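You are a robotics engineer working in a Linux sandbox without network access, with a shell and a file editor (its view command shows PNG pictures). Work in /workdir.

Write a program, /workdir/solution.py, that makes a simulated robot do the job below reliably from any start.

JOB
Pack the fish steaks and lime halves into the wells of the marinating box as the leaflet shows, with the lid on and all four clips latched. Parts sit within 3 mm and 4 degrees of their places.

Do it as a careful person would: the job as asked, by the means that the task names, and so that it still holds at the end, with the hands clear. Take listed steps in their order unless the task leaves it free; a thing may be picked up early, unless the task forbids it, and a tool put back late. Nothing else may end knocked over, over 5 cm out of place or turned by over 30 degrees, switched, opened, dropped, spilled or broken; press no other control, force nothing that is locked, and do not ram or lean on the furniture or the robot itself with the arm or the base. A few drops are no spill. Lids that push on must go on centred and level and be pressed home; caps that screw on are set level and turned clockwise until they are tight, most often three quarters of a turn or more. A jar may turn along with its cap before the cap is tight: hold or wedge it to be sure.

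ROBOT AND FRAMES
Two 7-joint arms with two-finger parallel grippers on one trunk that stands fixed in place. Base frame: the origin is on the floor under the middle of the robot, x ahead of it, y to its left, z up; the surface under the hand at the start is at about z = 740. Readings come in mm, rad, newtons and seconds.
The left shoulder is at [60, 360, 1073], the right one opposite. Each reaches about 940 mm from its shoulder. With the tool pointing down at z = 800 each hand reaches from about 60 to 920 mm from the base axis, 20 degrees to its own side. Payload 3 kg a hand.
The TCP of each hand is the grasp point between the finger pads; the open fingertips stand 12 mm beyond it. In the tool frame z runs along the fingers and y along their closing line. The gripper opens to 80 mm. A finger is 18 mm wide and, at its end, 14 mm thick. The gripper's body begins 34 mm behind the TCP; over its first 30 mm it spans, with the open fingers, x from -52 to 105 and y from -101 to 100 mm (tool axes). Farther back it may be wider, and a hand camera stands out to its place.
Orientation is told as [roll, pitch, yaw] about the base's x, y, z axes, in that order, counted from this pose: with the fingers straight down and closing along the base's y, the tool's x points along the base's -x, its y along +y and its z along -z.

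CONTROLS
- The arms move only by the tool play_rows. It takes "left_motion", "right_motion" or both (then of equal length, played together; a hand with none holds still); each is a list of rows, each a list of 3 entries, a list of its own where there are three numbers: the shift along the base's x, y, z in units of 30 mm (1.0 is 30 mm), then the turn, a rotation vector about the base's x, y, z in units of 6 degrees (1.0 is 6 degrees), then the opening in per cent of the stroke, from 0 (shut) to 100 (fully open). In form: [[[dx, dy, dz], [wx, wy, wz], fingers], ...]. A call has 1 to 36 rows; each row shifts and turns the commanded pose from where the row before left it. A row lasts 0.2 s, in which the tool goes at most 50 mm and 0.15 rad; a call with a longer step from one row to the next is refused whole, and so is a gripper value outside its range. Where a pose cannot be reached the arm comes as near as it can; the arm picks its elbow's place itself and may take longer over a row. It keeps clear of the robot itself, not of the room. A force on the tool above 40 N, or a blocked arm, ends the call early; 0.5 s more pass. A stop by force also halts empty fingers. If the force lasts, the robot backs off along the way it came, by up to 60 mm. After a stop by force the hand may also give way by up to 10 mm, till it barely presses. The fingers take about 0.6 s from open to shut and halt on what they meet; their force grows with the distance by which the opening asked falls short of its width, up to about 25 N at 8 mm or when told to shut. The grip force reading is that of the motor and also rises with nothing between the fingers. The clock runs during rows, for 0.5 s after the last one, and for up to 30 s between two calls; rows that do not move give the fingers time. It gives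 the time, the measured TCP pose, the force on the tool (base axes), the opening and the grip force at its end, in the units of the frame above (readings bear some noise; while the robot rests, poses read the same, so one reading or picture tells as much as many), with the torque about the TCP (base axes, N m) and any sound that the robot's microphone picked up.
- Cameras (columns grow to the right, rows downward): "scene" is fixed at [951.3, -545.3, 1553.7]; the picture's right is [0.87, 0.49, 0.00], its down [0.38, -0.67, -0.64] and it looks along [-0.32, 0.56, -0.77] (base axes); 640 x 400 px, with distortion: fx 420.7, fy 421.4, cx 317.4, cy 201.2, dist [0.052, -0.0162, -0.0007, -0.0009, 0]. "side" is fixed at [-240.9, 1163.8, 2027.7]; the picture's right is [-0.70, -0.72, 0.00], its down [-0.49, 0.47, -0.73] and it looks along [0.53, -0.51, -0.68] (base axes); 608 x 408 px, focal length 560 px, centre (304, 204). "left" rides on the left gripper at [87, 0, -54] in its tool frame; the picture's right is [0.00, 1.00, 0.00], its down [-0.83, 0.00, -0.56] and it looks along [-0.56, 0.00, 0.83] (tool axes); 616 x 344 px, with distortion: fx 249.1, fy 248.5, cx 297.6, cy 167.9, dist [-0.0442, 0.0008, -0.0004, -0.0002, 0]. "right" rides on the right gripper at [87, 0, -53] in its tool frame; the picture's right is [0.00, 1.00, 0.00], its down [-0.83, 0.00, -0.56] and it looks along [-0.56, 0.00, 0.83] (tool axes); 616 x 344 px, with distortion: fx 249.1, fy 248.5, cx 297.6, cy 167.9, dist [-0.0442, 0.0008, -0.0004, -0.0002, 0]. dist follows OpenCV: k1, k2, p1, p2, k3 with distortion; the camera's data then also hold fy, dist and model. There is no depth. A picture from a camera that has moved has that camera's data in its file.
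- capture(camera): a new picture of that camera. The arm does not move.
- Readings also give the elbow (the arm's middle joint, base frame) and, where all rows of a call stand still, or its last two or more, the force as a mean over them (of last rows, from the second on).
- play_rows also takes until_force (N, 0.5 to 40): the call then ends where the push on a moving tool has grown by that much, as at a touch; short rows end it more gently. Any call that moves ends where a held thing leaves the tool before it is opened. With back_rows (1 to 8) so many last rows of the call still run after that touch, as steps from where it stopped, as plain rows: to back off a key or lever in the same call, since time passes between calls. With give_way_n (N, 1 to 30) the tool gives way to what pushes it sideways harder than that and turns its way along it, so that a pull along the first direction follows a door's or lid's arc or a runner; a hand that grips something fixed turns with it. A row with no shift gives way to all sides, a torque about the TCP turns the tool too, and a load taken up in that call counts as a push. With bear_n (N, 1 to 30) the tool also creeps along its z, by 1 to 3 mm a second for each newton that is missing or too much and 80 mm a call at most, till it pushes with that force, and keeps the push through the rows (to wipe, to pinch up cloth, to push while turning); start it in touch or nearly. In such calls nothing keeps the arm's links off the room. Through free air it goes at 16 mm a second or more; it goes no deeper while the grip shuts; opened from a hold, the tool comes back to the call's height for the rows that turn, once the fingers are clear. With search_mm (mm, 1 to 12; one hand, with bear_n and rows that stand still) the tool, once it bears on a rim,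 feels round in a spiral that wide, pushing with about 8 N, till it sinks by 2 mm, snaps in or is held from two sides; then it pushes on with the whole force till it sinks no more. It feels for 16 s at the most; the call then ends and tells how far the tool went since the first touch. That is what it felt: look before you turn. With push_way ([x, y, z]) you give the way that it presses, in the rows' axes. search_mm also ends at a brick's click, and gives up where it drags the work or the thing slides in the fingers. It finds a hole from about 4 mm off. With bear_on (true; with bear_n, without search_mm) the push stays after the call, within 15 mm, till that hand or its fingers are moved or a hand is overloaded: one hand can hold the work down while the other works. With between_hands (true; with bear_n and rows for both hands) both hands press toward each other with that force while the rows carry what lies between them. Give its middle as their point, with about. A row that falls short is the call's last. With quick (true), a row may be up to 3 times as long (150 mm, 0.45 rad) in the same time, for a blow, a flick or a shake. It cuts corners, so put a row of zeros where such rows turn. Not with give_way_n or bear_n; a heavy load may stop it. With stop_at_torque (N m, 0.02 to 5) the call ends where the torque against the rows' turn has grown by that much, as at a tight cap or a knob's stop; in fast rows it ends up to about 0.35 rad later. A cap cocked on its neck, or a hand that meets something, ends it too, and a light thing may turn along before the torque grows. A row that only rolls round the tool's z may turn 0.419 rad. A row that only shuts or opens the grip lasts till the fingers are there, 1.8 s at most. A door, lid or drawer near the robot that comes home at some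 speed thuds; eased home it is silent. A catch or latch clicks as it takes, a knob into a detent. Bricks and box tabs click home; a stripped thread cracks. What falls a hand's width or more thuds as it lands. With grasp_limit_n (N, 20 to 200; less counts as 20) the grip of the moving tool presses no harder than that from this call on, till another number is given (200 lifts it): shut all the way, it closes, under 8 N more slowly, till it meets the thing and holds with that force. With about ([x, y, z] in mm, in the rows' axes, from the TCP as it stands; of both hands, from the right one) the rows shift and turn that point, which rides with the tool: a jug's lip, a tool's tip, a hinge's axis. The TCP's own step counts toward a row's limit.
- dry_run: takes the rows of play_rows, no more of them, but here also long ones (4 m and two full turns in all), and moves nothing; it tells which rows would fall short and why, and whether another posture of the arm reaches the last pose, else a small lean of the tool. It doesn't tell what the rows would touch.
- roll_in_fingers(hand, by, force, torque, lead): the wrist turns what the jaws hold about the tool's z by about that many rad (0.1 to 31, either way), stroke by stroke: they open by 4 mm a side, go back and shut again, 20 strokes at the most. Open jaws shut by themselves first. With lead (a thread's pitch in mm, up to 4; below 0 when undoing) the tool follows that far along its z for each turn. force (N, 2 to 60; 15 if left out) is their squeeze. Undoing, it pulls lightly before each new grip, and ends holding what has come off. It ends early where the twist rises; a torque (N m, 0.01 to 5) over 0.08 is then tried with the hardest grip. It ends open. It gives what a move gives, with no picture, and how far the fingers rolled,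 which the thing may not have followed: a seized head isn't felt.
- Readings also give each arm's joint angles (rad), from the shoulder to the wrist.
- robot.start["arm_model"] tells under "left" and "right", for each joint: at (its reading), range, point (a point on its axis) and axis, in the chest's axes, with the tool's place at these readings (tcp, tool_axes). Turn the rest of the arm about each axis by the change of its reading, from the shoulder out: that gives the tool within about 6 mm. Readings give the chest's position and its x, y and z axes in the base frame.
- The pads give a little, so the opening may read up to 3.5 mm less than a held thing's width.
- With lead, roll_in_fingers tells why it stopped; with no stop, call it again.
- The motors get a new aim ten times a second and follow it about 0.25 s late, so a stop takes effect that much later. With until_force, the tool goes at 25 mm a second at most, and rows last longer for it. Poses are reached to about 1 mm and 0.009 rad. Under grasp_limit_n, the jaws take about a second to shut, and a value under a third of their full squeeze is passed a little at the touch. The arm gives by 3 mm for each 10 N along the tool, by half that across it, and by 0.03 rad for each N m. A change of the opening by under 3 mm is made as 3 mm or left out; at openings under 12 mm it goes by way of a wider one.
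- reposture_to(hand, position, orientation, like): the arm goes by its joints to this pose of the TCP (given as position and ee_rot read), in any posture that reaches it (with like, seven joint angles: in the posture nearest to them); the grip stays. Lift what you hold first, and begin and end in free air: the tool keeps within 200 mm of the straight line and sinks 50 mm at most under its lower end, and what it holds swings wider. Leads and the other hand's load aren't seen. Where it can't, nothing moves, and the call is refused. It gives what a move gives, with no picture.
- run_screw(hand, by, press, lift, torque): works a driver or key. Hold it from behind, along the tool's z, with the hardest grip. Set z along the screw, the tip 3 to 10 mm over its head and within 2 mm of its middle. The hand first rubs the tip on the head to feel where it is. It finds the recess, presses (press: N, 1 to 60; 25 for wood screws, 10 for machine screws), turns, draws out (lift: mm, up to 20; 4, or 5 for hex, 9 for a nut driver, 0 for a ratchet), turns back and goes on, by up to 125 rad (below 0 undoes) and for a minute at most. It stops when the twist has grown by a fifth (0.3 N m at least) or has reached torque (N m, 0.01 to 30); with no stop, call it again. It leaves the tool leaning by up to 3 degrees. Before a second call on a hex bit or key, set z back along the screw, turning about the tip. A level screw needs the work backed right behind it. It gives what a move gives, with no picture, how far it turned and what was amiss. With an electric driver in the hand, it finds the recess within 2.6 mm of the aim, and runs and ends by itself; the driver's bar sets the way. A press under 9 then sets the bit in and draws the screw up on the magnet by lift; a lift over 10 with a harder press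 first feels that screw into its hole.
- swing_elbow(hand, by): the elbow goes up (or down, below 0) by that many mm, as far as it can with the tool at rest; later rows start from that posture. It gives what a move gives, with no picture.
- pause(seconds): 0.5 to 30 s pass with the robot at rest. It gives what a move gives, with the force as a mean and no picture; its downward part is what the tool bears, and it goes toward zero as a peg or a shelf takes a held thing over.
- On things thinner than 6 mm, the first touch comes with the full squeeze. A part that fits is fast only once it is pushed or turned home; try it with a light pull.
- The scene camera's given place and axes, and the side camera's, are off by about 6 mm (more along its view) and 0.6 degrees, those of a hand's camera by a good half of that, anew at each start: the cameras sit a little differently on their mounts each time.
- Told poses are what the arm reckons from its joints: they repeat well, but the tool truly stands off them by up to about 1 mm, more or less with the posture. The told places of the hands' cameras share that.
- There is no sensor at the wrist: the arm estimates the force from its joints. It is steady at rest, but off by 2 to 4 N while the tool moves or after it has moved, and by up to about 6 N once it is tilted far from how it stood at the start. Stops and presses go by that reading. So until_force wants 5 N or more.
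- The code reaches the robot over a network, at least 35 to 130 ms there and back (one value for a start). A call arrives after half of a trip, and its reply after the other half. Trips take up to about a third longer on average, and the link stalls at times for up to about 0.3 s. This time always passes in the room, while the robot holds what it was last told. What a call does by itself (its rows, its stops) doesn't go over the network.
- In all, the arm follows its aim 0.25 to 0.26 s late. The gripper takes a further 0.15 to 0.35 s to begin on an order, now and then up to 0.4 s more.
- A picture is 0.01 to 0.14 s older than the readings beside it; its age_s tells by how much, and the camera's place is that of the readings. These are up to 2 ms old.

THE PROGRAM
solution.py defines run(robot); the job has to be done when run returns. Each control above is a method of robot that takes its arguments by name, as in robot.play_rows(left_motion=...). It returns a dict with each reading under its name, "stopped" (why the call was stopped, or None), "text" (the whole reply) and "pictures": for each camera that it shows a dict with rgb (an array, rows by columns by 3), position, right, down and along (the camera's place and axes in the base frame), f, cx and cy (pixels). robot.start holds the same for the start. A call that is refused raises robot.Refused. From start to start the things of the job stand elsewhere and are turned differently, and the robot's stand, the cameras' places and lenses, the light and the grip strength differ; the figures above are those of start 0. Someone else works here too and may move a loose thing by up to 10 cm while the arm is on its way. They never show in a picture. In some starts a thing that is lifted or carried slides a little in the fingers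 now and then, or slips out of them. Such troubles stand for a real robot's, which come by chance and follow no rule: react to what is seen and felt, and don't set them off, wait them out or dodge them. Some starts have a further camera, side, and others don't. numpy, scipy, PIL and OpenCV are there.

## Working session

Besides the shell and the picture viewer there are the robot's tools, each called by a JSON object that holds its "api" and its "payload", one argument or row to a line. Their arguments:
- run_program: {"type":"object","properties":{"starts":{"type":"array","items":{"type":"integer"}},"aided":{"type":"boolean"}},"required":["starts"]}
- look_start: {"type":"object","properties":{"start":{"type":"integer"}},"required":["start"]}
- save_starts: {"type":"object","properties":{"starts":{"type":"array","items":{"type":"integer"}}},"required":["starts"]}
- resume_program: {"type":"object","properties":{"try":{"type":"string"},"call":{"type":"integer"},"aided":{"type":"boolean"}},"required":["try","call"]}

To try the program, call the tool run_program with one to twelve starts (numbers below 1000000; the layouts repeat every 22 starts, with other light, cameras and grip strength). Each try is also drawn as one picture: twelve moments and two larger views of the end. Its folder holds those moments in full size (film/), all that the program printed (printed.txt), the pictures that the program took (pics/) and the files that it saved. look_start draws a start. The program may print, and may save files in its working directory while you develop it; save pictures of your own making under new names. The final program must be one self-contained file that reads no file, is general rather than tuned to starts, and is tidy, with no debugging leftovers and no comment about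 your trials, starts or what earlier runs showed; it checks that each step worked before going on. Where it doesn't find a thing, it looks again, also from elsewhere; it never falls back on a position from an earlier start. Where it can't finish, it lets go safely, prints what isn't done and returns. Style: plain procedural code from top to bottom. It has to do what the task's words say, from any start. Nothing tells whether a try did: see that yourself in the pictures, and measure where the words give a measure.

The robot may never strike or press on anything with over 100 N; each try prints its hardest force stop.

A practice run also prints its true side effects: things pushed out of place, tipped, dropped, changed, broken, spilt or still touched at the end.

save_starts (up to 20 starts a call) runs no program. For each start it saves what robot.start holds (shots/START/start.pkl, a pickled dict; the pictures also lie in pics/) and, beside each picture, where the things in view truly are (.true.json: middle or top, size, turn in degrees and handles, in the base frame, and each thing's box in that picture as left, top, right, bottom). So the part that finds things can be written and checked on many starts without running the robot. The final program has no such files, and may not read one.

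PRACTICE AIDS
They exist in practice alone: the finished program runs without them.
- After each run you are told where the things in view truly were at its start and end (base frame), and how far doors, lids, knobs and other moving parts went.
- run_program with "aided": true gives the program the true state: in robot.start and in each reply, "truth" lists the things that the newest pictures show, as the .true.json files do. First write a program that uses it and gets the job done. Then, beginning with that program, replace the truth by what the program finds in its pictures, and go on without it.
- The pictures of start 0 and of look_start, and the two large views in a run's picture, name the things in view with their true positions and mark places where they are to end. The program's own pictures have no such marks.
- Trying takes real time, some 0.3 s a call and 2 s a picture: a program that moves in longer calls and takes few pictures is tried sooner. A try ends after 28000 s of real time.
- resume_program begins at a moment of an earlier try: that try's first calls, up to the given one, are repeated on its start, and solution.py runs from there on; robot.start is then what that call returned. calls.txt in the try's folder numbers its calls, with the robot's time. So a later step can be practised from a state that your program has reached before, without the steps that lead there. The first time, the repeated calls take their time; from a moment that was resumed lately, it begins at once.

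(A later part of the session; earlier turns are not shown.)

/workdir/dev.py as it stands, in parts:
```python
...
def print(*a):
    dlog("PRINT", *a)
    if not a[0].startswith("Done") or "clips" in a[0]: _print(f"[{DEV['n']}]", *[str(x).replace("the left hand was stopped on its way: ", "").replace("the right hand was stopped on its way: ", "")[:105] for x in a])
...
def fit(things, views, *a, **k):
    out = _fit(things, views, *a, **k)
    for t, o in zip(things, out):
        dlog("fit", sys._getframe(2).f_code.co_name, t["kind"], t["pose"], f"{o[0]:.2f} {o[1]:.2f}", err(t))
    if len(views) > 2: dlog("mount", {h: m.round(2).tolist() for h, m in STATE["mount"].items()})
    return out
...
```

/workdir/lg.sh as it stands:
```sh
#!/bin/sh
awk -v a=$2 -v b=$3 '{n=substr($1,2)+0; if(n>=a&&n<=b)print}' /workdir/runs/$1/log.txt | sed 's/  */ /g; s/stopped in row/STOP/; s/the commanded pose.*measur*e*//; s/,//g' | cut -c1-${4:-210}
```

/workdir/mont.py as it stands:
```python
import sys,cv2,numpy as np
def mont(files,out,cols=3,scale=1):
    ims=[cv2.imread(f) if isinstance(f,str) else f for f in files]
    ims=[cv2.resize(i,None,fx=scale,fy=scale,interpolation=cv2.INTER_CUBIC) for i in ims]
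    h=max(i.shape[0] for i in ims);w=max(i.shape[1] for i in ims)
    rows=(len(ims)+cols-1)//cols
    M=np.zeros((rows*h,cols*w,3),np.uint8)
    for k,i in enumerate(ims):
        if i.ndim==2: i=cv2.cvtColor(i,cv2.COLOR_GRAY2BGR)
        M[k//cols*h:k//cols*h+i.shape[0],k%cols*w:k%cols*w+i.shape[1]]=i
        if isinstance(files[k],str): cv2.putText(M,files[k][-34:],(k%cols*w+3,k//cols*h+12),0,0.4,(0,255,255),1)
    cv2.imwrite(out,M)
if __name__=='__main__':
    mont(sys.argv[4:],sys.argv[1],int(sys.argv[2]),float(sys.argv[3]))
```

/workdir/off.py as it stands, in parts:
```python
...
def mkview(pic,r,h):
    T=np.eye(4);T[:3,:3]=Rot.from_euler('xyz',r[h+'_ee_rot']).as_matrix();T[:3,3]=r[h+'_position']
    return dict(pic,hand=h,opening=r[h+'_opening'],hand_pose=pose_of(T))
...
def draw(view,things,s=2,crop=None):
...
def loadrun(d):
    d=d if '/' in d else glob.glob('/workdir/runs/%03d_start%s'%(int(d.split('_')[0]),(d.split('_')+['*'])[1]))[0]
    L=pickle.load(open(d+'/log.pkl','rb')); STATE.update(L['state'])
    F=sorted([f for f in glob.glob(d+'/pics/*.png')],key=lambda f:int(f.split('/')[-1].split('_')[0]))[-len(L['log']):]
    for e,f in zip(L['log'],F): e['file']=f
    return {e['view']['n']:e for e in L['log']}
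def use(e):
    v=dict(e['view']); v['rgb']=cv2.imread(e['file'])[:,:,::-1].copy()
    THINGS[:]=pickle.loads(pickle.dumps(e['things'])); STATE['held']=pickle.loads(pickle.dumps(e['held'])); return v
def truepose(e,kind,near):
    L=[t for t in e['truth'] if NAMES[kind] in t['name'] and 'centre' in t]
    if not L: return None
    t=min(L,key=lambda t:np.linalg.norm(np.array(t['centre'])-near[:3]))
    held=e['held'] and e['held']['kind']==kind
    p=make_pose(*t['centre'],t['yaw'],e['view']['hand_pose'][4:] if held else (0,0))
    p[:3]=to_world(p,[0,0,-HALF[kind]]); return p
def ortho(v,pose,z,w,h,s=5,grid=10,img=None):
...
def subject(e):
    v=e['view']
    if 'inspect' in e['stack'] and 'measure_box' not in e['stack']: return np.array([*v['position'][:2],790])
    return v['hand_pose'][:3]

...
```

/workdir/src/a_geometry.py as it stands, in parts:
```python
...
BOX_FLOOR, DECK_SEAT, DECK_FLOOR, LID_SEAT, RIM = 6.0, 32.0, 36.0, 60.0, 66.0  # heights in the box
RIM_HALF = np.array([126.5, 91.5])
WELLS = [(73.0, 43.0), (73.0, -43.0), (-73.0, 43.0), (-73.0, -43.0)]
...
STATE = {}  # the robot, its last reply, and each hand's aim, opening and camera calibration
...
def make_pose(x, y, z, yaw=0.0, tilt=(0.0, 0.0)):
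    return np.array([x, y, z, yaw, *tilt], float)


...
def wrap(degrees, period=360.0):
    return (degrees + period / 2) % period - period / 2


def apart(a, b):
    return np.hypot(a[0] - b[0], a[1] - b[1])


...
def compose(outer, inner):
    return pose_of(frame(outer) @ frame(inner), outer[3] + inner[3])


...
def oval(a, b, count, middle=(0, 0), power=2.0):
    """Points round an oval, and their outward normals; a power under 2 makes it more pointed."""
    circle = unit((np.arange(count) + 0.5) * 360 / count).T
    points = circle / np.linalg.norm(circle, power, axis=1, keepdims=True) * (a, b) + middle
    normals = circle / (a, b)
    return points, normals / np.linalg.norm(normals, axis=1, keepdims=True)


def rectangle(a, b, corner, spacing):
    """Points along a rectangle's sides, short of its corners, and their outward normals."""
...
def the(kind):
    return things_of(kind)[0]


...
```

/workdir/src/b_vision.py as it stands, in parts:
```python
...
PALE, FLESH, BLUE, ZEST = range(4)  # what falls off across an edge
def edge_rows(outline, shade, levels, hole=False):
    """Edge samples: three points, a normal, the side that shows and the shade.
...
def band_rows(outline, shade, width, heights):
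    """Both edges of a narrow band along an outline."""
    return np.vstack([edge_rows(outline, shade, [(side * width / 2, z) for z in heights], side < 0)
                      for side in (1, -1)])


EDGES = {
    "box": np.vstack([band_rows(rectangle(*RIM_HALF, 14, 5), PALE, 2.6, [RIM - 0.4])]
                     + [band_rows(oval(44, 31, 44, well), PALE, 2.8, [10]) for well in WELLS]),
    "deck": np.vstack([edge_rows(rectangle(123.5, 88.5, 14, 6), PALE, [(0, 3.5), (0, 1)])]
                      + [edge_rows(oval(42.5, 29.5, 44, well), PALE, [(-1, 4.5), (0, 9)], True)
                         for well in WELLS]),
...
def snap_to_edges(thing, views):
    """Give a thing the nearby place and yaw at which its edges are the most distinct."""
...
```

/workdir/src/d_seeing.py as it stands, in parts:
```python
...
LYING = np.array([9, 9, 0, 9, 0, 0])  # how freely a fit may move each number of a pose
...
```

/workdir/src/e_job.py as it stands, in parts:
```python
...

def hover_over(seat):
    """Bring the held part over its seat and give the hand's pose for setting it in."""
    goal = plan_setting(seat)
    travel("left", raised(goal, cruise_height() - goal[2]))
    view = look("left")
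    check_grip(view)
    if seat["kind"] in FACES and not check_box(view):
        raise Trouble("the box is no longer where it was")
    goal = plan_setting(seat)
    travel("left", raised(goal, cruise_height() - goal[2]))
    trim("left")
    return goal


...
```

```bash
cd /workdir && cat > t15.py <<'EOF'
from off import *
R=loadrun('16_21'); ims=[]
for n in (232,244):
    e=R[n]; v=use(e); p=truepose(e,'deck',the('deck')['pose']); print(p)
    t=dict(kind='deck',pose=p,packed=True)
    ims.append(draw(v,[t],2))
cv2.imwrite('tmp/a.png',np.vstack(ims))
EOF
python3 t15.py
```

```text
[720. 316. 772.  -1.   0.   0.]
[720. 316. 772.  -1.   0.   0.]
```

View /workdir/tmp/a.png

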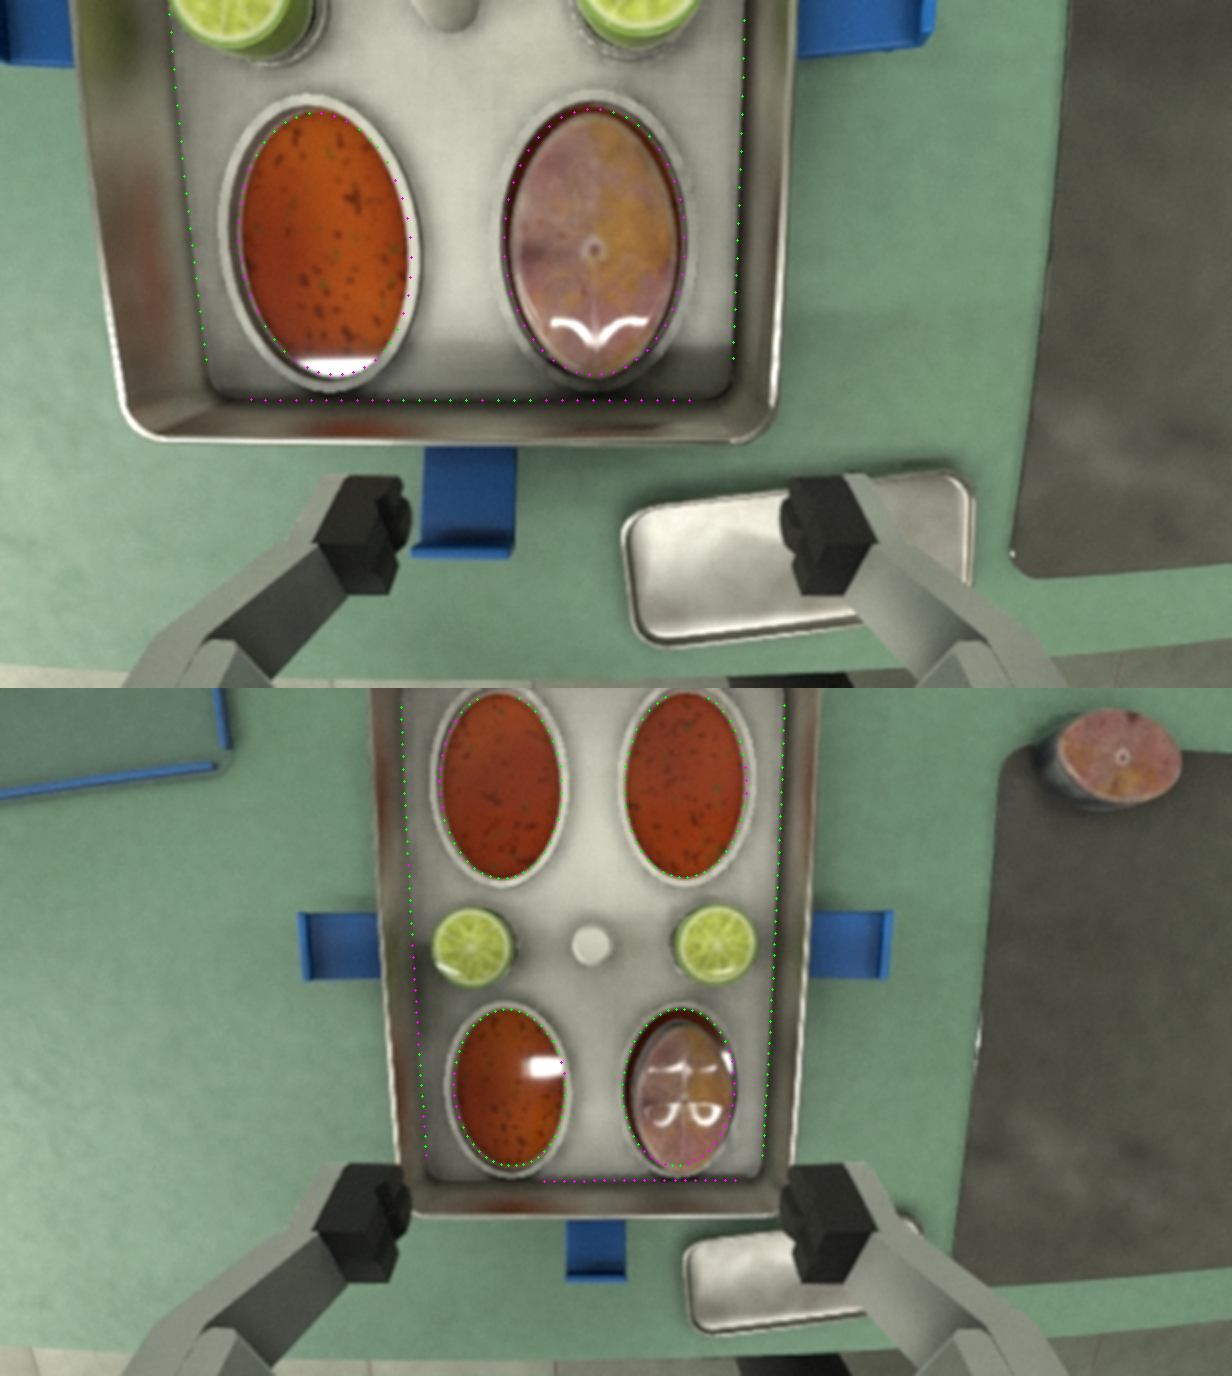

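```bash
cd /workdir && cat > t16.py <<'EOF'
from off import *
R=loadrun('16_21'); ims=[]
for n in (232,224):
    e=R[n]; v=use(e); p=truepose(e,'deck',the('deck')['pose']); print(p)
    for z in (4.5,9):
      for w in ((-73,43),):
        q=compose(p,make_pose(*w,0)); im=ortho(v,q,z,56,50,5,10)
        for a,b in ((42.5,29.5),):
            for pt in oval(a,b,40)[0]: cv2.circle(im,(int(round((pt[0]+56)*5)),int(round((50-pt[1])*5))),1,(0,255,0),-1)
        ims.append(im)
cv2.imwrite('tmp/a.png',np.vstack([np.hstack(ims[:2]),np.hstack(ims[2:])]))
print([t for t in e['truth'] if 'deck' in t['name'] or 'box' in t['name']][:2])
EOF
python3 t16.py
```

```text
[720. 316. 772.  -1.   0.   0.]
[720. 316. 772.  -1.   0.   0.]
[{'name': 'steel marinating box', 'centre': [720.0, 316.0, 773.0], 'size': [256.0, 186.0, 66.0], 'yaw': 179.0, 'tilt': 0, 'foot_top_z': [740.0, 806.0]}, {'name': 'white upper deck', 'centre': [720.0, 316.0, 787.0], 'size': [247.0, 177.0, 30.0], 'yaw': -1.0, 'tilt': 0, 'foot_top_z': [772.0, 802.0]}]
```

View /workdir/tmp/a.png

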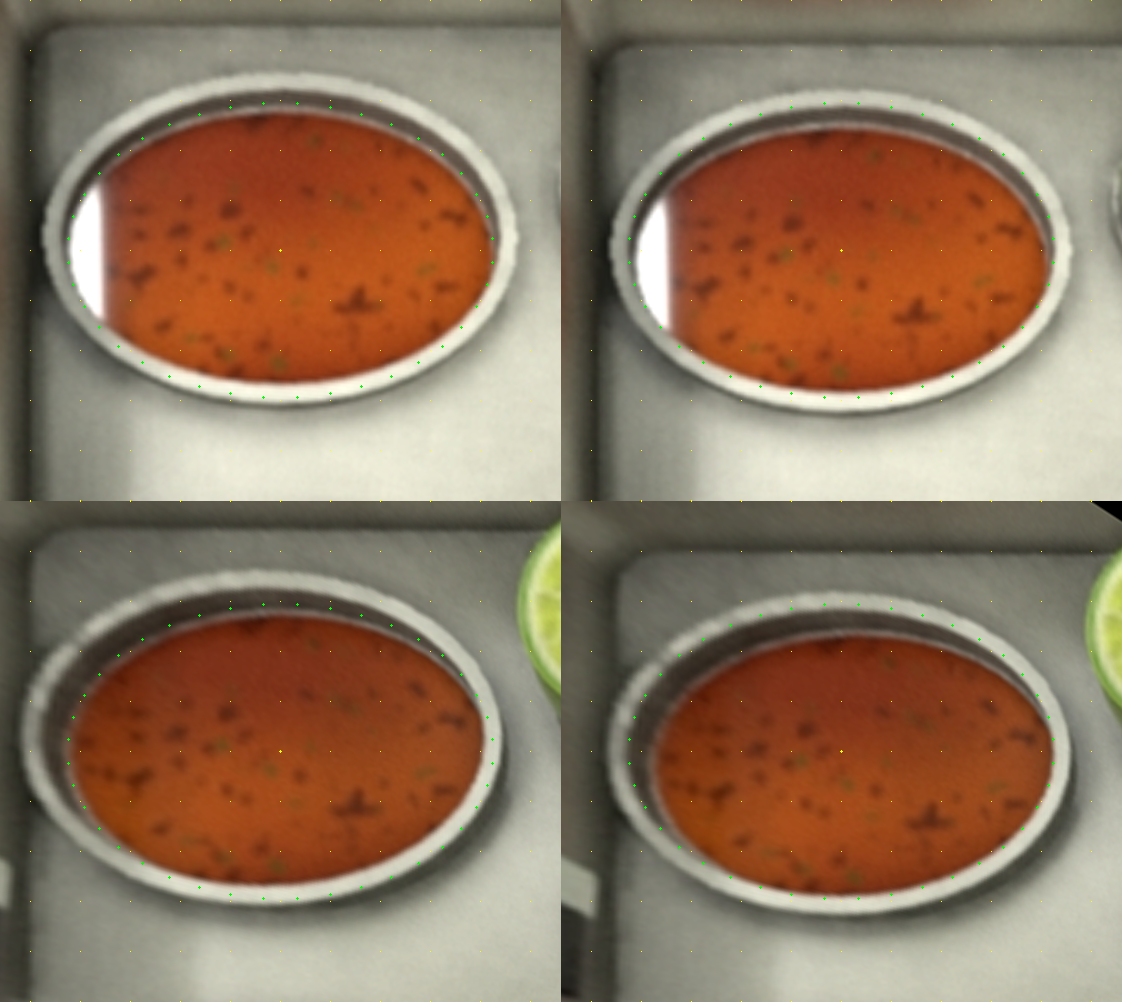

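```bash
cd /workdir && cat > t17.py <<'EOF'
from off import *
C=[]
for d in ('16_3','16_4','16_7','16_12','16_21','14_5','14_3'):
    R=loadrun(d); last=None
    for n,e in R.items():
        st=e['stack']
        if not any(t['kind']=='deck' and t['packed'] for t in e['things']) or any(t['kind']=='lid' and t['pose'][2]>780 for t in e['things']): continue
        if e['held'] and e['held']['kind']=='lid': continue
        cat='meas' if 'measure_box' in st else 'insp' if 'inspect' in st else 'hover' if 'hover_over' in st else None
        if not cat: continue
        if last is not None and np.linalg.norm(e['view']['position']-last)<6: continue
        last=e['view']['position']
        v=use(e); p=truepose(e,'deck',the('deck')['pose']); b=truepose(e,'box',the('box')['pose'])
        if p is None or b is None: continue
        C.append((d,n,cat,e,p,b,{k:STATE[k] for k in ('mount','gain')}))
print(len(C))
old=EDGES['deck']
plate=edge_rows(rectangle(123.5, 88.5, 14, 6), PALE, [(0, 3.5), (0, 1)])
def rings(a,b,w,z): return np.vstack([band_rows(oval(a,b,44,well),PALE,w,[z]) for well in WELLS])
rim=band_rows(rectangle(*RIM_HALF, 14, 5), PALE, 2.6, [RIM - 0.4-DECK_SEAT])
M={'old':old,'ring9':np.vstack([plate,rings(45,31,3,9)]),'ring10':np.vstack([plate,rings(44.5,30.7,3,10)]),'ring10b':np.vstack([plate,rings(44,30.5,3,10)]),'rim':rim,'ring+rim':np.vstack([rim,rings(44.5,30.7,3,10)])}
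rng=np.random.default_rng(0); E={k:[] for k in M}
for d,n,cat,e,p,b,s in C:
    STATE.update(s); v=use(e); dp=make_pose(*rng.normal(0,1,2),0,rng.normal(0,.5))
    for k in M:
        EDGES['deck']=M[k]; t=dict(kind='deck',pose=p+dp,packed=True)
        snap_to_edges(t,[v]); (m,sh),=fit([t],[v],LYING)
        ref=p if k!='rim' else b
        E[k].append([apart(t['pose'],ref),abs(wrap(t['pose'][3]-ref[3],180)),m,sh])
for k in M:
    A=np.array(E[k])
    for cat in('meas','insp','hover'):
        a=A[[c[2]==cat for c in C]]
        print(k,cat,len(a),'pos',np.percentile(a[:,0],[50,90,100]),'yaw',np.percentile(a[:,1],[50,100]),'match',np.percentile(a[:,2],[0,50]),'shown',a[:,3].min().round(2))
EOF
time python3 t17.py
```

```text
131
old meas 30 pos [0.64 1.05 1.28] yaw [0.36 0.74] match [0.6  0.76] shown 0.79
old insp 73 pos [0.73 2.78 3.51] yaw [0.4  0.73] match [0.51 0.69] shown 0.45
old hover 28 pos [0.61 0.9  0.93] yaw [0.32 0.57] match [0.39 0.64] shown 0.48
ring9 meas 30 pos [0.54 1.2  1.45] yaw [0.21 0.63] match [0.59 0.71] shown 0.85
ring9 insp 73 pos [0.78 1.17 1.71] yaw [0.33 0.77] match [0.49 0.65] shown 0.45
ring9 hover 28 pos [0.87 1.27 1.49] yaw [0.35 0.56] match [0.48 0.62] shown 0.49
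ring10 meas 30 pos [0.46 0.86 1.12] yaw [0.32 0.66] match [0.69 0.81] shown 0.84
ring10 insp 73 pos [0.56 0.99 1.39] yaw [0.34 0.88] match [0.56 0.74] shown 0.44
ring10 hover 28 pos [0.61 1.09 1.23] yaw [0.34 0.7 ] match [0.41 0.59] shown 0.49
ring10b meas 30 pos [0.42 0.74 1.09] yaw [0.35 0.7 ] match [0.74 0.84] shown 0.83
ring10b insp 73 pos [0.45 0.88 1.46] yaw [0.33 0.71] match [0.73 0.84] shown 0.45
ring10b hover 28 pos [0.72 1.29 1.51] yaw [0.35 0.57] match [0.42 0.68] shown 0.49
rim meas 30 pos [0.7  1.17 1.46] yaw [0.2  0.43] match [0.85 0.95] shown 0.72
rim insp 73 pos [0.64 1.43 7.74] yaw [0.25 0.76] match [0.53 0.74] shown 0.33
rim hover 28 pos [1.11 2.53 3.41] yaw [0.36 0.89] match [0.28 0.54] shown 0.35
ring+rim meas 30 pos [0.7  1.04 1.12] yaw [0.39 0.76] match [0.75 0.84] shown 0.82
ring+rim insp 73 pos [0.56 0.93 1.3 ] yaw [0.43 0.8 ] match [0.54 0.69] shown 0.43
ring+rim hover 28 pos [0.67 1.15 1.51] yaw [0.41 0.92] match [0.34 0.54] shown 0.42
real	1m9.793s
user	1m8.587s
sys	0m0.683s
```

```bash
cd /workdir && python3 - <<'EOF'
s=open('t17.py').read()
a=s.index("M={'old'"); b=s.index("rng=")
s=s[:a]+"""M={str(q):np.vstack([plate,rings(*q)]) for q in [(44,30.5,3,10),(43.5,30.5,3,10),(44,30,3,10),(43.5,30,3,10),(43.5,30.5,3,9.3),(43.5,30.5,3,8.6),(43.5,30.5,3,10.7),(43.5,30.5,2.5,9.3)]}
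C=C[::2]
"""+s[b:]
s=s.replace("for cat in('meas','insp','hover'):","for cat in('insp','hover'):")
open('t18.py','w').write(s)
EOF
time python3 t18.py
```

```text
131
(44, 30.5, 3, 10) insp 40 pos [0.35 0.96 1.45] yaw [0.33 0.69] match [0.72 0.83] shown 0.45
(44, 30.5, 3, 10) hover 14 pos [0.72 1.37 1.51] yaw [0.35 0.57] match [0.42 0.81] shown 0.5
(43.5, 30.5, 3, 10) insp 40 pos [0.45 0.91 1.66] yaw [0.34 0.72] match [0.66 0.78] shown 0.45
(43.5, 30.5, 3, 10) hover 14 pos [0.67 1.55 1.68] yaw [0.34 0.92] match [0.43 0.81] shown 0.5
(44, 30, 3, 10) insp 40 pos [0.36 0.92 1.54] yaw [0.36 0.72] match [0.7  0.84] shown 0.45
(44, 30, 3, 10) hover 14 pos [0.72 1.11 1.43] yaw [0.34 0.81] match [0.41 0.79] shown 0.5
(43.5, 30, 3, 10) insp 40 pos [0.53 0.99 1.85] yaw [0.32 0.92] match [0.59 0.75] shown 0.45
(43.5, 30, 3, 10) hover 14 pos [0.8  1.45 1.66] yaw [0.32 1.1 ] match [0.4  0.73] shown 0.5
(43.5, 30.5, 3, 9.3) insp 40 pos [0.55 1.01 1.71] yaw [0.36 0.73] match [0.66 0.78] shown 0.45
(43.5, 30.5, 3, 9.3) hover 14 pos [0.57 1.17 1.43] yaw [0.34 0.7 ] match [0.52 0.81] shown 0.5
(43.5, 30.5, 3, 8.6) insp 40 pos [0.68 1.16 1.77] yaw [0.35 0.79] match [0.6  0.76] shown 0.44
(43.5, 30.5, 3, 8.6) hover 14 pos [0.63 1.03 1.27] yaw [0.33 0.56] match [0.51 0.75] shown 0.5
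(43.5, 30.5, 3, 10.7) insp 40 pos [0.47 1.02 1.75] yaw [0.3  0.73] match [0.63 0.72] shown 0.45
(43.5, 30.5, 3, 10.7) hover 14 pos [1.   2.14 2.37] yaw [0.36 0.95] match [0.38 0.63] shown 0.5
(43.5, 30.5, 2.5, 9.3) insp 40 pos [0.57 0.97 1.65] yaw [0.33 0.76] match [0.59 0.75] shown 0.44
(43.5, 30.5, 2.5, 9.3) hover 14 pos [0.58 1.12 1.28] yaw [0.35 0.75] match [0.46 0.73] shown 0.5
real	0m51.128s
user	0m50.666s
sys	0m0.385s
```

```bash
cd /workdir && ./lg.sh 016_start6 160 182 190; ./lg.sh 016_start3 1 500 190 | grep -n -i "STOP\|PRINT" | cut -c1-200
```

```text
[160] move travel l 8 [684.2 246.2 848.7] [ 0. 24.9 -177. ] F [1.6 1.0 0.1] op 80.0 0.1 t 325.8 
[161] fit check_box box [701.1 173.5 740. 92.8 0. 0. ] 0.70 0.73 ERR [ 0.1 -0.5 -0. ] 0.8 tilt 0.0
[161] spot steak 0.78@[742 248 90]
[161] fit inspect steak [740.3 248. 746. 94.3 0. 0. ] 0.69 1.00 ERR [ 0.3 0. -0. ] 1.3 tilt 0.0
[161] marks inspect True [-0.3 0.9 0. -0.9] ERR [ 0. 0.9 -0. ] 0.4 tilt 0.0
[161] RESULT steak(73-436) est [ 0.5 0.5 -0. 0.7 0. 0. ] true [-1. 0.5 -0. ] 1.0 tilt 0.0 True
[162] move travel l 10 [605.3 95.9 848.4] [ 0. 24.9 -177. ] F [1.1 0.7 -0.5] op 80.0 0.1 t 329.0 
[163] fit check_box box [700.1 173.9 740. 92.7 0. 0. ] 0.80 0.60 ERR [-0.9 -0.1 -0. ] 0.7 tilt 0.0
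[163] spot steak 0.70@[662 98 90]
[163] fit inspect steak [662.5 99.2 746. 91. 0. 0. ] 0.73 1.00 ERR [-0.5 0.2 -0. ] -2.0 tilt 0.0
[163] marks inspect True [-0. 0.3 0. 2.1] ERR [-0.6 0.5 -0. ] 0.2 tilt 0.0
[163] RESULT steak(-73436) est [ 0.5 -1.8 -0. 0.4 0. 0. ] true [-0.1 -1.5 -0. ] 1.0 tilt 0.0 True
[164] move travel l 10 [662.7 99.8 836.5] [ -0.2 0.1 -177. ] F [2.3 1.8 0.9] op 24.1 0.0 t 332.7 
[165] move slide l 6 [662.5 99.8 788.2] [ -0.2 0.1 -177. ] F [1.6 0.7 -0.5] op 24.1 0.1 t 334.4 
[166] slide nudge l 24 [662.5 98.9 776.1] [ -0.2 0.1 -176.9] F [1.0 -0.4 0.0] op 24.0 0.1 t 338.8 STOP 19 (left hand): the force on the tool changed by as much as was asked; the 
[167] slide nudge l 11 [661.6 100.4 775.7] [ 0.1 0.2 -177.4] F [3.0 -2.2 2.0] op 23.9 0.1 t 341.5 
[168] move rise l 9 [660.7 99.7 844.0] [ 0.2 0. -177.5] F [1.2 0.5 -0.6] op 24.1 0.1 t 343.9 
[169] move travel l 10 [605.0 97.3 848.9] [ 0.1 24.9 -177.7] F [1.3 -1.3 0.5] op 79.8 0.1 t 347.1 
[170] fit check_box box [700. 174.1 740. 92.8 0. 0. ] 0.79 0.60 ERR [-1. 0.1 -0. ] 0.8 tilt 0.0
[170] spot steak 0.70@[662 99 90]
[170] fit inspect steak [662. 99.4 746. 92.6 0. 0. ] 0.84 1.00 ERR [-0. -0.6 -0. ] -0.4 tilt 0.0
[170] marks inspect True [-0.8 1.3 0. 0.6] ERR [-0.8 0.7 -0. ] 0.2 tilt 0.0
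[170] RESULT steak(-73436) est [ 1.5 -0.7 -0. 0.4 0. 0. ] true [ 1. -0.5 -0. ] 1.0 tilt 0.0 True
[171] move travel l 8 [690.6 102.1 848.8] [ 0.1 24.9 -177.7] F [1.0 0.1 -0.3] op 79.8 0.0 t 349.7 
[172] fit check_box box [700.1 173.7 740. 92.8 0. 0. ] 0.72 0.69 ERR [-0.9 -0.3 -0. ] 0.8 tilt 0.0
[172] spot steak 0.78@[748 102 90]
[172] fit inspect steak [746.7 102.8 746. 89.2 0. 0. ] 0.88 1.00 ERR [-1.3 0.8 -0. ] -2.8 tilt 0.0
[172] marks inspect True [ 0.4 -0.2 0. 3.2] ERR [-0.9 0.6 -0. ] 0.4 tilt 0.0
[172] RESULT steak(-73-436) est [-0.2 -0.6 -0. -0.4 0. 0. ] true [-1.2 -0.5 -0. ] 0.0 tilt 0.0 True
[172] PRINT Done: the lower steaks
[173] move travel l 9 [644.2 172.3 933.6] [ 0.1 24.9 -177.6] F [1.6 -0.8 1.2] op 79.8 0.0 t 352.6 
[174] spot box 0.77@[700 173 94]
[174] fit check_box box [700.1 174. 740. 92.8 0. 0. ] 0.85 1.00 ERR [-0.9 0. -0. ] 0.8 tilt 0.0
[175] move travel l 15 [546.6 557.3 914.2] [ 0.1 25.1 -162.4] F [0.8 0.9 1.2] op 79.8 0.1 t 356.9 
[176] spot deck 0.84@[596 571 88]
[176] fit confirm deck [595.7 571.2 740. 87. 0. 0. ] 0.92 1.00 ERR [-0.3 0.2 0. ] 0.0 tilt 0.0
[177] move travel l 11 [596.1 572.2 787.5] [ 0.2 -0.1 -168. ] F [0.7 -0.7 1.8] op 33.7 0.1 t 361.1 
[178] fit line_up deck [596.5 571.3 740. 87. 0. 0. ] 0.69 0.79 ERR [0.5 0.3 0. ] -0.0 tilt 0.0
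[178] fit line_up deck [595.8 571.2 740.4 87. 0. 0. ] 0.78 1.79 ERR [-0.2 0.2 0.4] 0.0 tilt 0.0
[179] move travel l 3 [596.1 572.3 786.2] [ 0.2 -0.1 -168. ] F [1.4 -1.0 1.5] op 33.7 0.1 t 362.5 
[180] move trim l 2 [595.4 571.3 786.2] [ 0.2 -0.1 -168. ] F [1.4 -1.2 1.6] op 33.7 0.0 t 363.5 
[181] pick fetch l 8 [595.8 571.0 762.2] [ -0.1 0.1 -168. ] F [0.1 1.5 1.6] op 33.7 0.2 t 365.6 
[182] fingers squeeze l 5 [595.8 571.0 762.2] [ -0.1 0.1 -168. ] F [0.8 0.1 2.3] op 17.6 33.3 t 367.6 inhand [-0.2 0.1 -7.2] yaw 75 tilt 0.0
99:[86] fingers squeeze l 5 [673.9 -70.4 761.7] [ 0.1 -0.2 19.6] F [0.6 0.1 -0.4] op 42.8 32.2 t 173.9 STOP 5 (left hand): the held thing left the tool; the commanded pose is now the inhand [ 1
168:[126] PRINT Done: the lower steaks
188:[143] set_in_plate pack l 19 [682.2 160.3 794.4] [ 0.2 -0.1 -64.2] F [-0.2 0.5 1.5] op 17.6 42.1 t 279.3 STOP 19 (left hand): the force on the tool changed by as much as was asked; the inhan
201:[151] PRINT Done: the deck
237:[179] fingers squeeze l 5 [462.9 94.5 764.7] [ -0.1 -0.2 -120.1] F [0.8 0.9 0.9] op 32.5 3.4 t 337.3 STOP 5 (left hand): the held thing left the tool; the commanded pose is now the inhand [ 
264:[196] PRINT Done: the lime halves
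278:[207] fingers squeeze r 5 [673.1 -184.4 761.1] [ -0.1 -0.1 -65.5] F [-0.8 1.6 0.5] op 42.8 31.3 t 386.6 STOP 4 (right hand): the held thing left the tool; the commanded pose is now the inhan
332:[249] put_aside fetch r 8 [600.6 -182.4 760.5] [-0.2 -0.2 -6. ] F [-1.5 2.1 1.4] op 45.8 8.0 t 471.0 STOP 8 (right hand): the force on the tool changed by as much as was asked; the inhand [-
402:[299] fingers squeeze l 5 [678.3 -99.5 763.2] [-0.4 -0.2 46.1] F [0.6 0.5 1.4] op 42.4 30.8 t 574.4 STOP 4 (left hand): the held thing left the tool; the commanded pose is now the inhand [ 0
404:[301] PRINT Trouble with the upper steaks: the steak slipped out of the fingers
506:[383] slide nudge l 24 [746.9 215.2 806.6] [ 0.3 0.3 -78.9] F [0.0 0.5 2.7] op 23.8 0.5 t 758.6 STOP 21 (left hand): the force on the tool changed by as much as was asked; the 
525:[392] slide nudge l 24 [763.4 133.5 806.6] [ -0.1 -0.2 -79. ] F [-0.3 -0.7 1.9] op 24.1 0.1 t 779.7 STOP 20 (left hand): the force on the tool changed by as much as was asked; the 
549:[400] PRINT Done: the upper steaks
581:[424] PRINT Done: the lid
618:[458] push_clip latch l 16 [521.5 130.0 806.6] [-0.1 -0.3 10.6] F [0.5 -0.1 0.1] op 0.0 29.9 t 911.6 STOP 13 (left hand): the force on the tool passed its limit at 40 N (the reading heard: c
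```

```bash
cd /workdir && ./lg.sh 016_start3 82 90 230; ./lg.sh 016_start3 176 182 230; ./lg.sh 016_start3 204 210 230; ./lg.sh 016_start3 296 303 230; ./lg.sh 016_start3 455 461 230
```

```text
[82] fit line_up steak [676.2 -69.7 741. 17.5 0. 0. ] 0.81 1.00 ERR [ 1.2 0.3 -1. ] -2.5 tilt 0.0
[82] fit line_up steak [674.4 -70.3 742.6 19.7 0. 0. ] 0.97 2.00 ERR [-0.6 -0.3 0.6] -0.3 tilt 0.0
[83] move travel l 3 [673.9 -70.7 787.6] [ 0.1 0.3 19.6] F [0.5 0.4 1.2] op 60.0 0.1 t 169.2 
[84] move trim l 2 [674.2 -70.2 785.5] [ 0.1 -0.2 19.6] F [-0.1 0.2 0.8] op 60.0 0.0 t 170.2 
[85] pick fetch l 8 [674.0 -70.5 761.9] [ 0.1 -0.2 19.6] F [0.5 0.1 -0.4] op 60.0 0.0 t 172.4 
[86] fingers squeeze l 5 [673.9 -70.4 761.7] [ 0.1 -0.2 19.6] F [0.6 0.1 -0.4] op 42.8 32.2 t 173.9 STOP 5 (left hand): the held thing left the tool; the commanded pose is now the inhand [ 1.1 -0. -10.7] yaw 0 tilt 0.0
[88] move pick l 7 [674.0 -70.0 843.9] [ 0.1 -0.2 19.6] F [-0.1 -0.8 0.2] op 42.8 31.7 t 176.0 inhand [ 1.2 0.6 -10.9] yaw 0 tilt 0.0
[89] move travel l 30 [601.7 184.0 844.0] [ -7.9 -0.1 -169. ] F [0.9 -0.1 0.0] op 42.8 31.6 t 182.6 inhand [ 1.5 0.2 -11.1] yaw 0 tilt 8.0
[90] marks check_grip True [-0.2 -0.3 -0.1 0. ] ERR [0.7 0.1 1. ] 0.0 tilt 8.0
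[90] fit check_box box [681.2 158.9 740. 10.8 0. 0. ] 0.60 0.43 ERR [ 0.2 -1.1 0. ] -0.2 tilt 0.0
[176] fit line_up lime [ 462.3 93.7 744. -113.2 0. 0. ] 0.78 1.00 ERR [-0.7 -0.3 0. ] -0.0 tilt 0.0
[176] fit line_up lime [462.6 94.2 744.5 -92.8 0. 0. ] 0.79 2.00 ERR [-0.4 0.2 0.5] -0.0 tilt 0.0
[177] move travel l 3 [462.4 94.4 788.8] [ -0.1 -0.2 -120.1] F [0.1 -0.1 2.0] op 47.5 0.1 t 333.2 
[178] pick fetch l 8 [462.9 94.5 764.8] [ -0.1 -0.2 -120.1] F [0.8 0.8 0.9] op 47.5 0.1 t 335.4 
[179] fingers squeeze l 5 [462.9 94.5 764.7] [ -0.1 -0.2 -120.1] F [0.8 0.9 0.9] op 32.5 3.4 t 337.3 STOP 5 (left hand): the held thing left the tool; the commanded pose is now the inhand [ 0.8 -0.5 -10.7] yaw 31 tilt 0.0
[180] fingers squeeze l 5 [462.9 94.5 764.7] [ -0.1 -0.2 -120.1] F [0.8 0.8 0.9] op 37.4 0.0 t 338.9 inhand [ 0.8 -0.5 -10.7] yaw 31 tilt 0.0
[181] fingers squeeze l 5 [462.9 94.5 764.7] [ -0.1 -0.2 -120.1] F [0.8 0.8 0.9] op 33.0 7.3 t 340.9 inhand [ 0.8 -0.5 -10.7] yaw 31 tilt 0.0
[204] move travel r 3 [672.1 -186.6 785.1] [ 0.1 -0.1 -65. ] F [0.3 1.6 1.3] op 60.0 0.1 t 381.9 
[205] move trim r 2 [673.4 -184.9 784.9] [ 0.1 -0.1 -65.5] F [-0.5 0.4 0.5] op 60.0 0.0 t 382.9 
[206] pick fetch r 8 [673.3 -184.3 761.2] [ 0.1 -0.1 -65.5] F [-1.5 1.3 0.9] op 60.0 0.1 t 385.1 
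[207] fingers squeeze r 5 [673.1 -184.4 761.1] [ -0.1 -0.1 -65.5] F [-0.8 1.6 0.5] op 42.8 31.3 t 386.6 STOP 4 (right hand): the held thing left the tool; the commanded pose is now the inhand [ 0.5 -0.3 -10.1] yaw -1 tilt 0.0
[209] move pick r 8 [673.0 -184.7 843.8] [ -0.1 -0.1 -65.4] F [-0.1 0.9 -0.3] op 45.1 3.2 t 388.9 inhand [ 0.3 -0.1 -9.8] yaw -1 tilt 0.0
[210] move travel r 9 [639.9 -138.9 786.9] [ 0. -0.1 -65.5] F [-0.4 0.9 -0.7] op 45.1 2.4 t 391.4 inhand [ 0.1 0. -9.9] yaw -1 tilt 0.0
[296] move travel l 3 [680.2 -99.2 785.6] [ 0.3 0.1 46.1] F [-0.8 -0.5 0.1] op 60.0 0.0 t 569.6 
[297] move trim l 2 [677.8 -100.0 787.3] [ 0.2 0.1 46.1] F [1.1 0.0 -0.3] op 60.0 0.0 t 570.6 
[298] pick fetch l 8 [678.5 -99.3 762.8] [ 0.3 0.1 46.1] F [-0.8 0.4 1.2] op 60.0 0.0 t 572.8 
[299] fingers squeeze l 5 [678.3 -99.5 763.2] [-0.4 -0.2 46.1] F [0.6 0.5 1.4] op 42.4 30.8 t 574.4 STOP 4 (left hand): the held thing left the tool; the commanded pose is now the inhand [ 0.8 -0.1 -12.2] yaw 1 tilt 0.0
[301] move pick l 7 [678.1 -99.2 844.5] [-0.4 -0.2 46.1] F [1.1 -0.1 0.1] op 45.1 0.0 t 576.5 inhand [ 1.1 0.8 -93.5] yaw 1 tilt 0.0
[301] PRINT Trouble with the upper steaks: the steak slipped out of the fingers
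[302] move travel l 14 [719.8 200.6 934.6] [ 0. 25.2 46. ] F [0.1 0.4 0.4] op 80.0 0.1 t 580.4 
[303] spot box 0.58@[681 159 10]
[303] fit check_box deck [682.2 159.8 772. 11.4 0. 0. ] 0.80 0.91 ERR [ 0.2 -0.2 0. ] 0.4 tilt 0.0
[455] move rise l 4 [537.5 133.3 863.1] [-0.1 -0.3 10.7] F [1.1 -0.7 -0.6] op 45.9 0.0 t 903.9 
[456] move travel l 7 [498.9 125.4 835.0] [ 0. -0.2 10.7] F [0.1 -0.3 1.0] op 0.0 30.6 t 906.3 
[457] move push_clip l 8 [498.7 125.7 805.4] [-0.1 -0.3 10.7] F [0.1 0.9 1.2] op 0.0 30.5 t 908.5 
[458] push_clip latch l 16 [521.5 130.0 806.6] [-0.1 -0.3 10.6] F [0.5 -0.1 0.1] op 0.0 29.9 t 911.6 STOP 13 (left hand): the force on the tool passed its limit at 40 N (the reading heard: click 
[459] push_clip latch l 4 [499.0 124.5 805.4] [-0.1 -0.3 10.6] F [1.5 1.3 0.1] op 0.0 0.1 t 913.0 
[460] move rise l 4 [499.0 125.5 863.3] [-0.1 -0.3 10.7] F [0.8 -0.2 -0.9] op 0.0 0.1 t 914.4 
[461] move travel l 12 [736.1 170.1 933.6] [ 0.1 24.8 10.7] F [0.1 -0.1 0.2] op 80.0 0.1 t 918.4 
```

```bash
cd /workdir && ./lg.sh 016_start6 183 207 210
```

```text
[183] move pick l 7 [596.0 571.1 843.6] [ -0.1 0.1 -168. ] F [1.5 -0.6 -2.6] op 17.6 33.4 t 369.6 inhand [-0.9 0.3 -6.6] yaw 75 tilt 0.0
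[184] move travel l 20 [699.5 173.4 844.1] [ -0.3 0.1 -162.5] F [0.3 1.0 0.1] op 17.6 33.1 t 374.1 inhand [-0.6 -0.4 -7.1] yaw 74 tilt 0.0
[185] fit check_grip deck [700.2 173.5 822.5 92.8 0.3 0.3] 0.58 0.67 ERR [ 0.3 -0.6 0.5] 0.8 tilt 0.0
[186] move travel l 3 [698.8 173.8 843.8] [ -0.3 0.2 -162.5] F [1.0 1.5 0.2] op 17.6 33.3 t 375.4 inhand [-0.2 -0.1 -6.8] yaw 74 tilt 0.0
[187] move set_in_plate l 2 [698.8 173.8 843.8] [ -0.3 0.2 -162.5] F [1.0 1.6 0.1] op 17.6 33.2 t 376.4 inhand [-0.2 -0.1 -6.8] yaw 74 tilt 0.0
[188] set_in_plate pack l 19 [698.8 174.0 811.2] [ -1.3 -0.2 -162.6] F [0.8 1.9 1.0] op 17.8 33.4 t 379.8 STOP 14 (left hand): the force on the tool changed by as much as was asked; the inhand [ 0.7 -0.1 -7.2] 
[189] set_in_plate pack l 5 [698.5 173.8 811.5] [ -1.1 -0.1 -162.7] F [2.0 -0.6 2.4] op 17.8 32.7 t 381.4 inhand [ 0.4 -0.2 -7.5] yaw 75 tilt 11.0
[190] move rise l 6 [698.9 173.5 843.7] [ -0.2 0.2 -162.6] F [0.4 2.2 -1.9] op 17.6 33.4 t 383.1 inhand [ 1. 0.2 -6.7] yaw 76 tilt 11.0
[191] move set_in_plate l 2 [700.9 174.0 844.0] [ 1.2 0.3 -162.6] F [1.0 0.2 -1.7] op 17.6 33.0 t 384.1 inhand [ 0.9 -0.4 -7. ] yaw 76 tilt 11.0
[192] set_in_plate pack l 19 [700.8 173.3 813.2] [ 0.1 0.3 -163. ] F [-0.1 2.1 1.7] op 17.8 32.9 t 387.3 STOP 13 (left hand): the force on the tool changed by as much as was asked; the inhand [ 0.9 0. -7.2] yaw
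[193] set_in_plate pack l 5 [701.1 173.9 814.0] [ 0.5 0.2 -162.7] F [1.1 1.0 3.7] op 17.8 33.0 t 388.9 inhand [ 1. -0.5 -7. ] yaw 76 tilt 11.0
[194] move rise l 5 [700.7 174.2 842.9] [ 1.2 0. -162.4] F [1.5 0.4 -2.9] op 17.6 32.9 t 390.4 inhand [ 0.7 -0.2 -6.9] yaw 76 tilt 12.0
[195] move set_in_plate l 2 [697.8 174.3 843.5] [ 1.2 0.1 -162. ] F [1.5 0.8 -3.1] op 17.6 32.6 t 391.4 inhand [ 0.9 -0.1 -6.5] yaw 76 tilt 12.0
[196] set_in_plate pack l 19 [698.0 174.3 811.3] [ 0. -0.5 -162.2] F [2.6 1.2 -0.2] op 17.8 33.2 t 394.7 STOP 14 (left hand): the force on the tool changed by as much as was asked; the inhand [ 1. -0. -6.3] yaw
[197] set_in_plate pack l 5 [698.1 174.4 811.6] [ 0.1 -0.4 -161.9] F [3.6 -1.0 3.3] op 17.8 32.9 t 396.3 inhand [ 1.1 0. -6.6] yaw 76 tilt 14.0
[198] move rise l 6 [698.0 174.3 842.9] [ 1.2 0.1 -161.9] F [0.6 1.4 -1.9] op 17.6 32.8 t 398.0 inhand [ 1.1 -0.2 -6.9] yaw 77 tilt 13.0
[199] move set_in_plate l 2 [699.5 175.3 843.7] [ 1.2 0.1 -162. ] F [0.9 0.9 -1.4] op 17.6 33.0 t 399.0 inhand [ 1.5 -0.3 -6.7] yaw 77 tilt 13.0
[200] set_in_plate pack l 19 [699.4 175.1 813.8] [ 0.4 0. -162.5] F [2.1 -1.4 0.2] op 17.6 33.4 t 402.1 STOP 13 (left hand): the force on the tool changed by as much as was asked; the inhand [ 1.4 -0.4 -6.8] ya
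[201] set_in_plate pack l 5 [699.5 175.2 814.1] [ 0.5 0.3 -162.3] F [2.0 -0.8 3.1] op 17.6 32.7 t 403.7 inhand [ 1.5 -0.3 -7.1] yaw 76 tilt 14.0
[202] move rise l 5 [699.0 175.6 843.6] [ 1.4 0.5 -162.1] F [1.5 -0.2 -1.9] op 17.6 33.1 t 405.2 inhand [ 2.1 -0.2 -6.6] yaw 77 tilt 14.0
[203] move set_in_plate l 2 [699.1 173.4 843.8] [ 0.7 0.5 -162.1] F [2.1 1.1 -1.8] op 17.6 33.4 t 406.2 inhand [ 1.2 -0. -6.8] yaw 77 tilt 14.0
[204] set_in_plate pack l 19 [698.9 174.1 812.0] [ 0.1 0.1 -162.4] F [1.0 0.6 -1.0] op 17.6 33.1 t 409.5 STOP 14 (left hand): the force on the tool changed by as much as was asked; the inhand [ 1.9 -0.5 -7. ] y
[205] set_in_plate pack l 5 [699.2 173.6 811.6] [ 0.1 0.3 -162.3] F [2.7 3.4 1.2] op 17.6 32.9 t 411.1 inhand [ 2.3 -0.1 -6.6] yaw 76 tilt 16.0
[206] move rise l 6 [699.3 173.1 843.3] [ 1. 0.5 -162. ] F [1.1 -0.7 -2.9] op 17.6 32.9 t 412.8 inhand [ 2.3 -0.7 -6.3] yaw 77 tilt 16.0
[206] PRINT Trouble with the deck: the deck does not go into the box
[207] move rise l 2 [699.3 173.1 843.3] [ 1. 0.5 -162. ] F [1.0 -0.9 -2.9] op 17.6 33.5 t 413.8 inhand [ 2.6 0.2 -6.3] yaw 77 tilt 16.0
[207] PRINT Trouble with the deck: there is no free place for the deck
```

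```bash
cd /workdir && for d in runs/01[456]*; do echo $d $(grep "fingers squeeze" $d/log.txt | sed 's/.*op \([0-9.]*\) \([0-9.]*\) t [0-9.]* \(.\).*/\1:\2\3/' | sed 's/ $//' | tr '\n' ' '); done; ls runs/016_start3; grep -il "broke" runs/*/*.txt; sed -n 86,88p runs/016_start3/calls.txt | cut -c1-400
```

```text
runs/014_start3 45.8:8.0 46.2:6.3 43.2:33.5s 46.2:5.9 17.6:42.3
runs/014_start4 46.4:5.1 46.4:5.0 46.4:5.0 46.4:5.6 46.4:5.0 46.4:5.6 17.7:37.3 17.7:36.6 33.4:8.3 33.8:8.7 46.5:5.2 46.4:5.4 46.4:4.6 46.4:5.5 46.5:6.2 46.4:5.0
runs/014_start5 46.4:4.9 46.2:6.2 46.4:5.1 46.2:5.9 46.4:5.2 17.8:23.0 34.1:6.4 33.8:6.0 46.2:6.4 46.2:5.9 46.2:6.4 46.4:5.0 46.4:5.3 46.2:6.0 46.2:7.3 46.1:6.1 27.7:22.4
runs/014_start6 46.5:5.1 46.5:5.1 46.5:5.0 46.3:6.1 46.5:5.2 46.5:4.9 17.6:33.5 33.8:6.0 34.1:7.7 33.7:8.1 46.5:5.2 46.4:5.2 46.5:4.8 46.5:4.6
runs/015_start6
runs/016_start12 46.2:5.8 46.2:5.2 46.2:5.7 46.2:5.6 17.4:41.6 34.2:6.3 33.9:7.6 33.9:9.8 46.2:5.9 48.2:5.1 46.2:5.7 64.7:5.1 46.2:6.2 47.9:4.9 46.2:5.9 27.4:40.9 27.4:40.7
runs/016_start21 46.7:4.5 46.4:4.8 46.7:4.5 46.4:5.6 17.5:28.2 34.2:6.6 33.8:5.5 46.7:4.5 46.7:4.7
runs/016_start3 45.8:7.1 46.4:5.9 42.8:32.2s 46.2:5.9 17.6:41.8 33.8:7.8 32.5:3.4s 37.4:0.0 33.0:7.3 42.8:31.3s 45.3:1.4 50.2:0.1 43.8:7.8 45.8:7.7 46.2:6.2 58.9:5.3 42.4:30.8s 45.8:3.8 49.6:0.0 45.1:6.0 44.4:6.3 45.8:8.1 45.8:8.2 27.3:42.5
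runs/016_start4 46.4:5.2 46.4:5.4 46.4:6.0 46.4:5.3 46.4:5.5 46.4:5.0 46.4:5.4 17.7:37.4 33.8:7.6 33.6:10.0 46.4:4.7 46.2:5.8 46.4:4.9 46.4:5.2 47.5:1.3 52.4:0.0 46.0:6.1 46.4:5.2 58.0:0.8 65.0:0.0 57.2:0.8 62.1:0.1 55.7:0.2 59.7:0.0 52.6:0.1 57.6:0.0 50.0:0.8 47.3:2.2 52.2:0.0 46.5:4.0 50.5:0.1 46.2:5.3 46.4:5.0
runs/016_start6 46.5:5.4 46.5:4.9 46.5:4.7 46.5:4.9 46.5:4.9 46.5:4.6 17.6:33.3
runs/016_start7 46.9:4.2 46.6:4.7 46.6:4.7 46.6:5.2 17.7:25.0 34.3:7.2 34.3:6.0 46.9:4.3 46.6:4.4 46.6:5.4 46.6:4.3 60.2:1.7 64.3:0.0 59.2:4.8 46.6:4.2 71.4:4.6 46.6:4.9 27.5:24.9 27.5:25.1
calls.txt
film
film.png
log.pkl
log.txt
pics
printed.txt
solution.py
86 173.9 s play_rows
87 174.0 s capture
88 176.0 s play_rows
```

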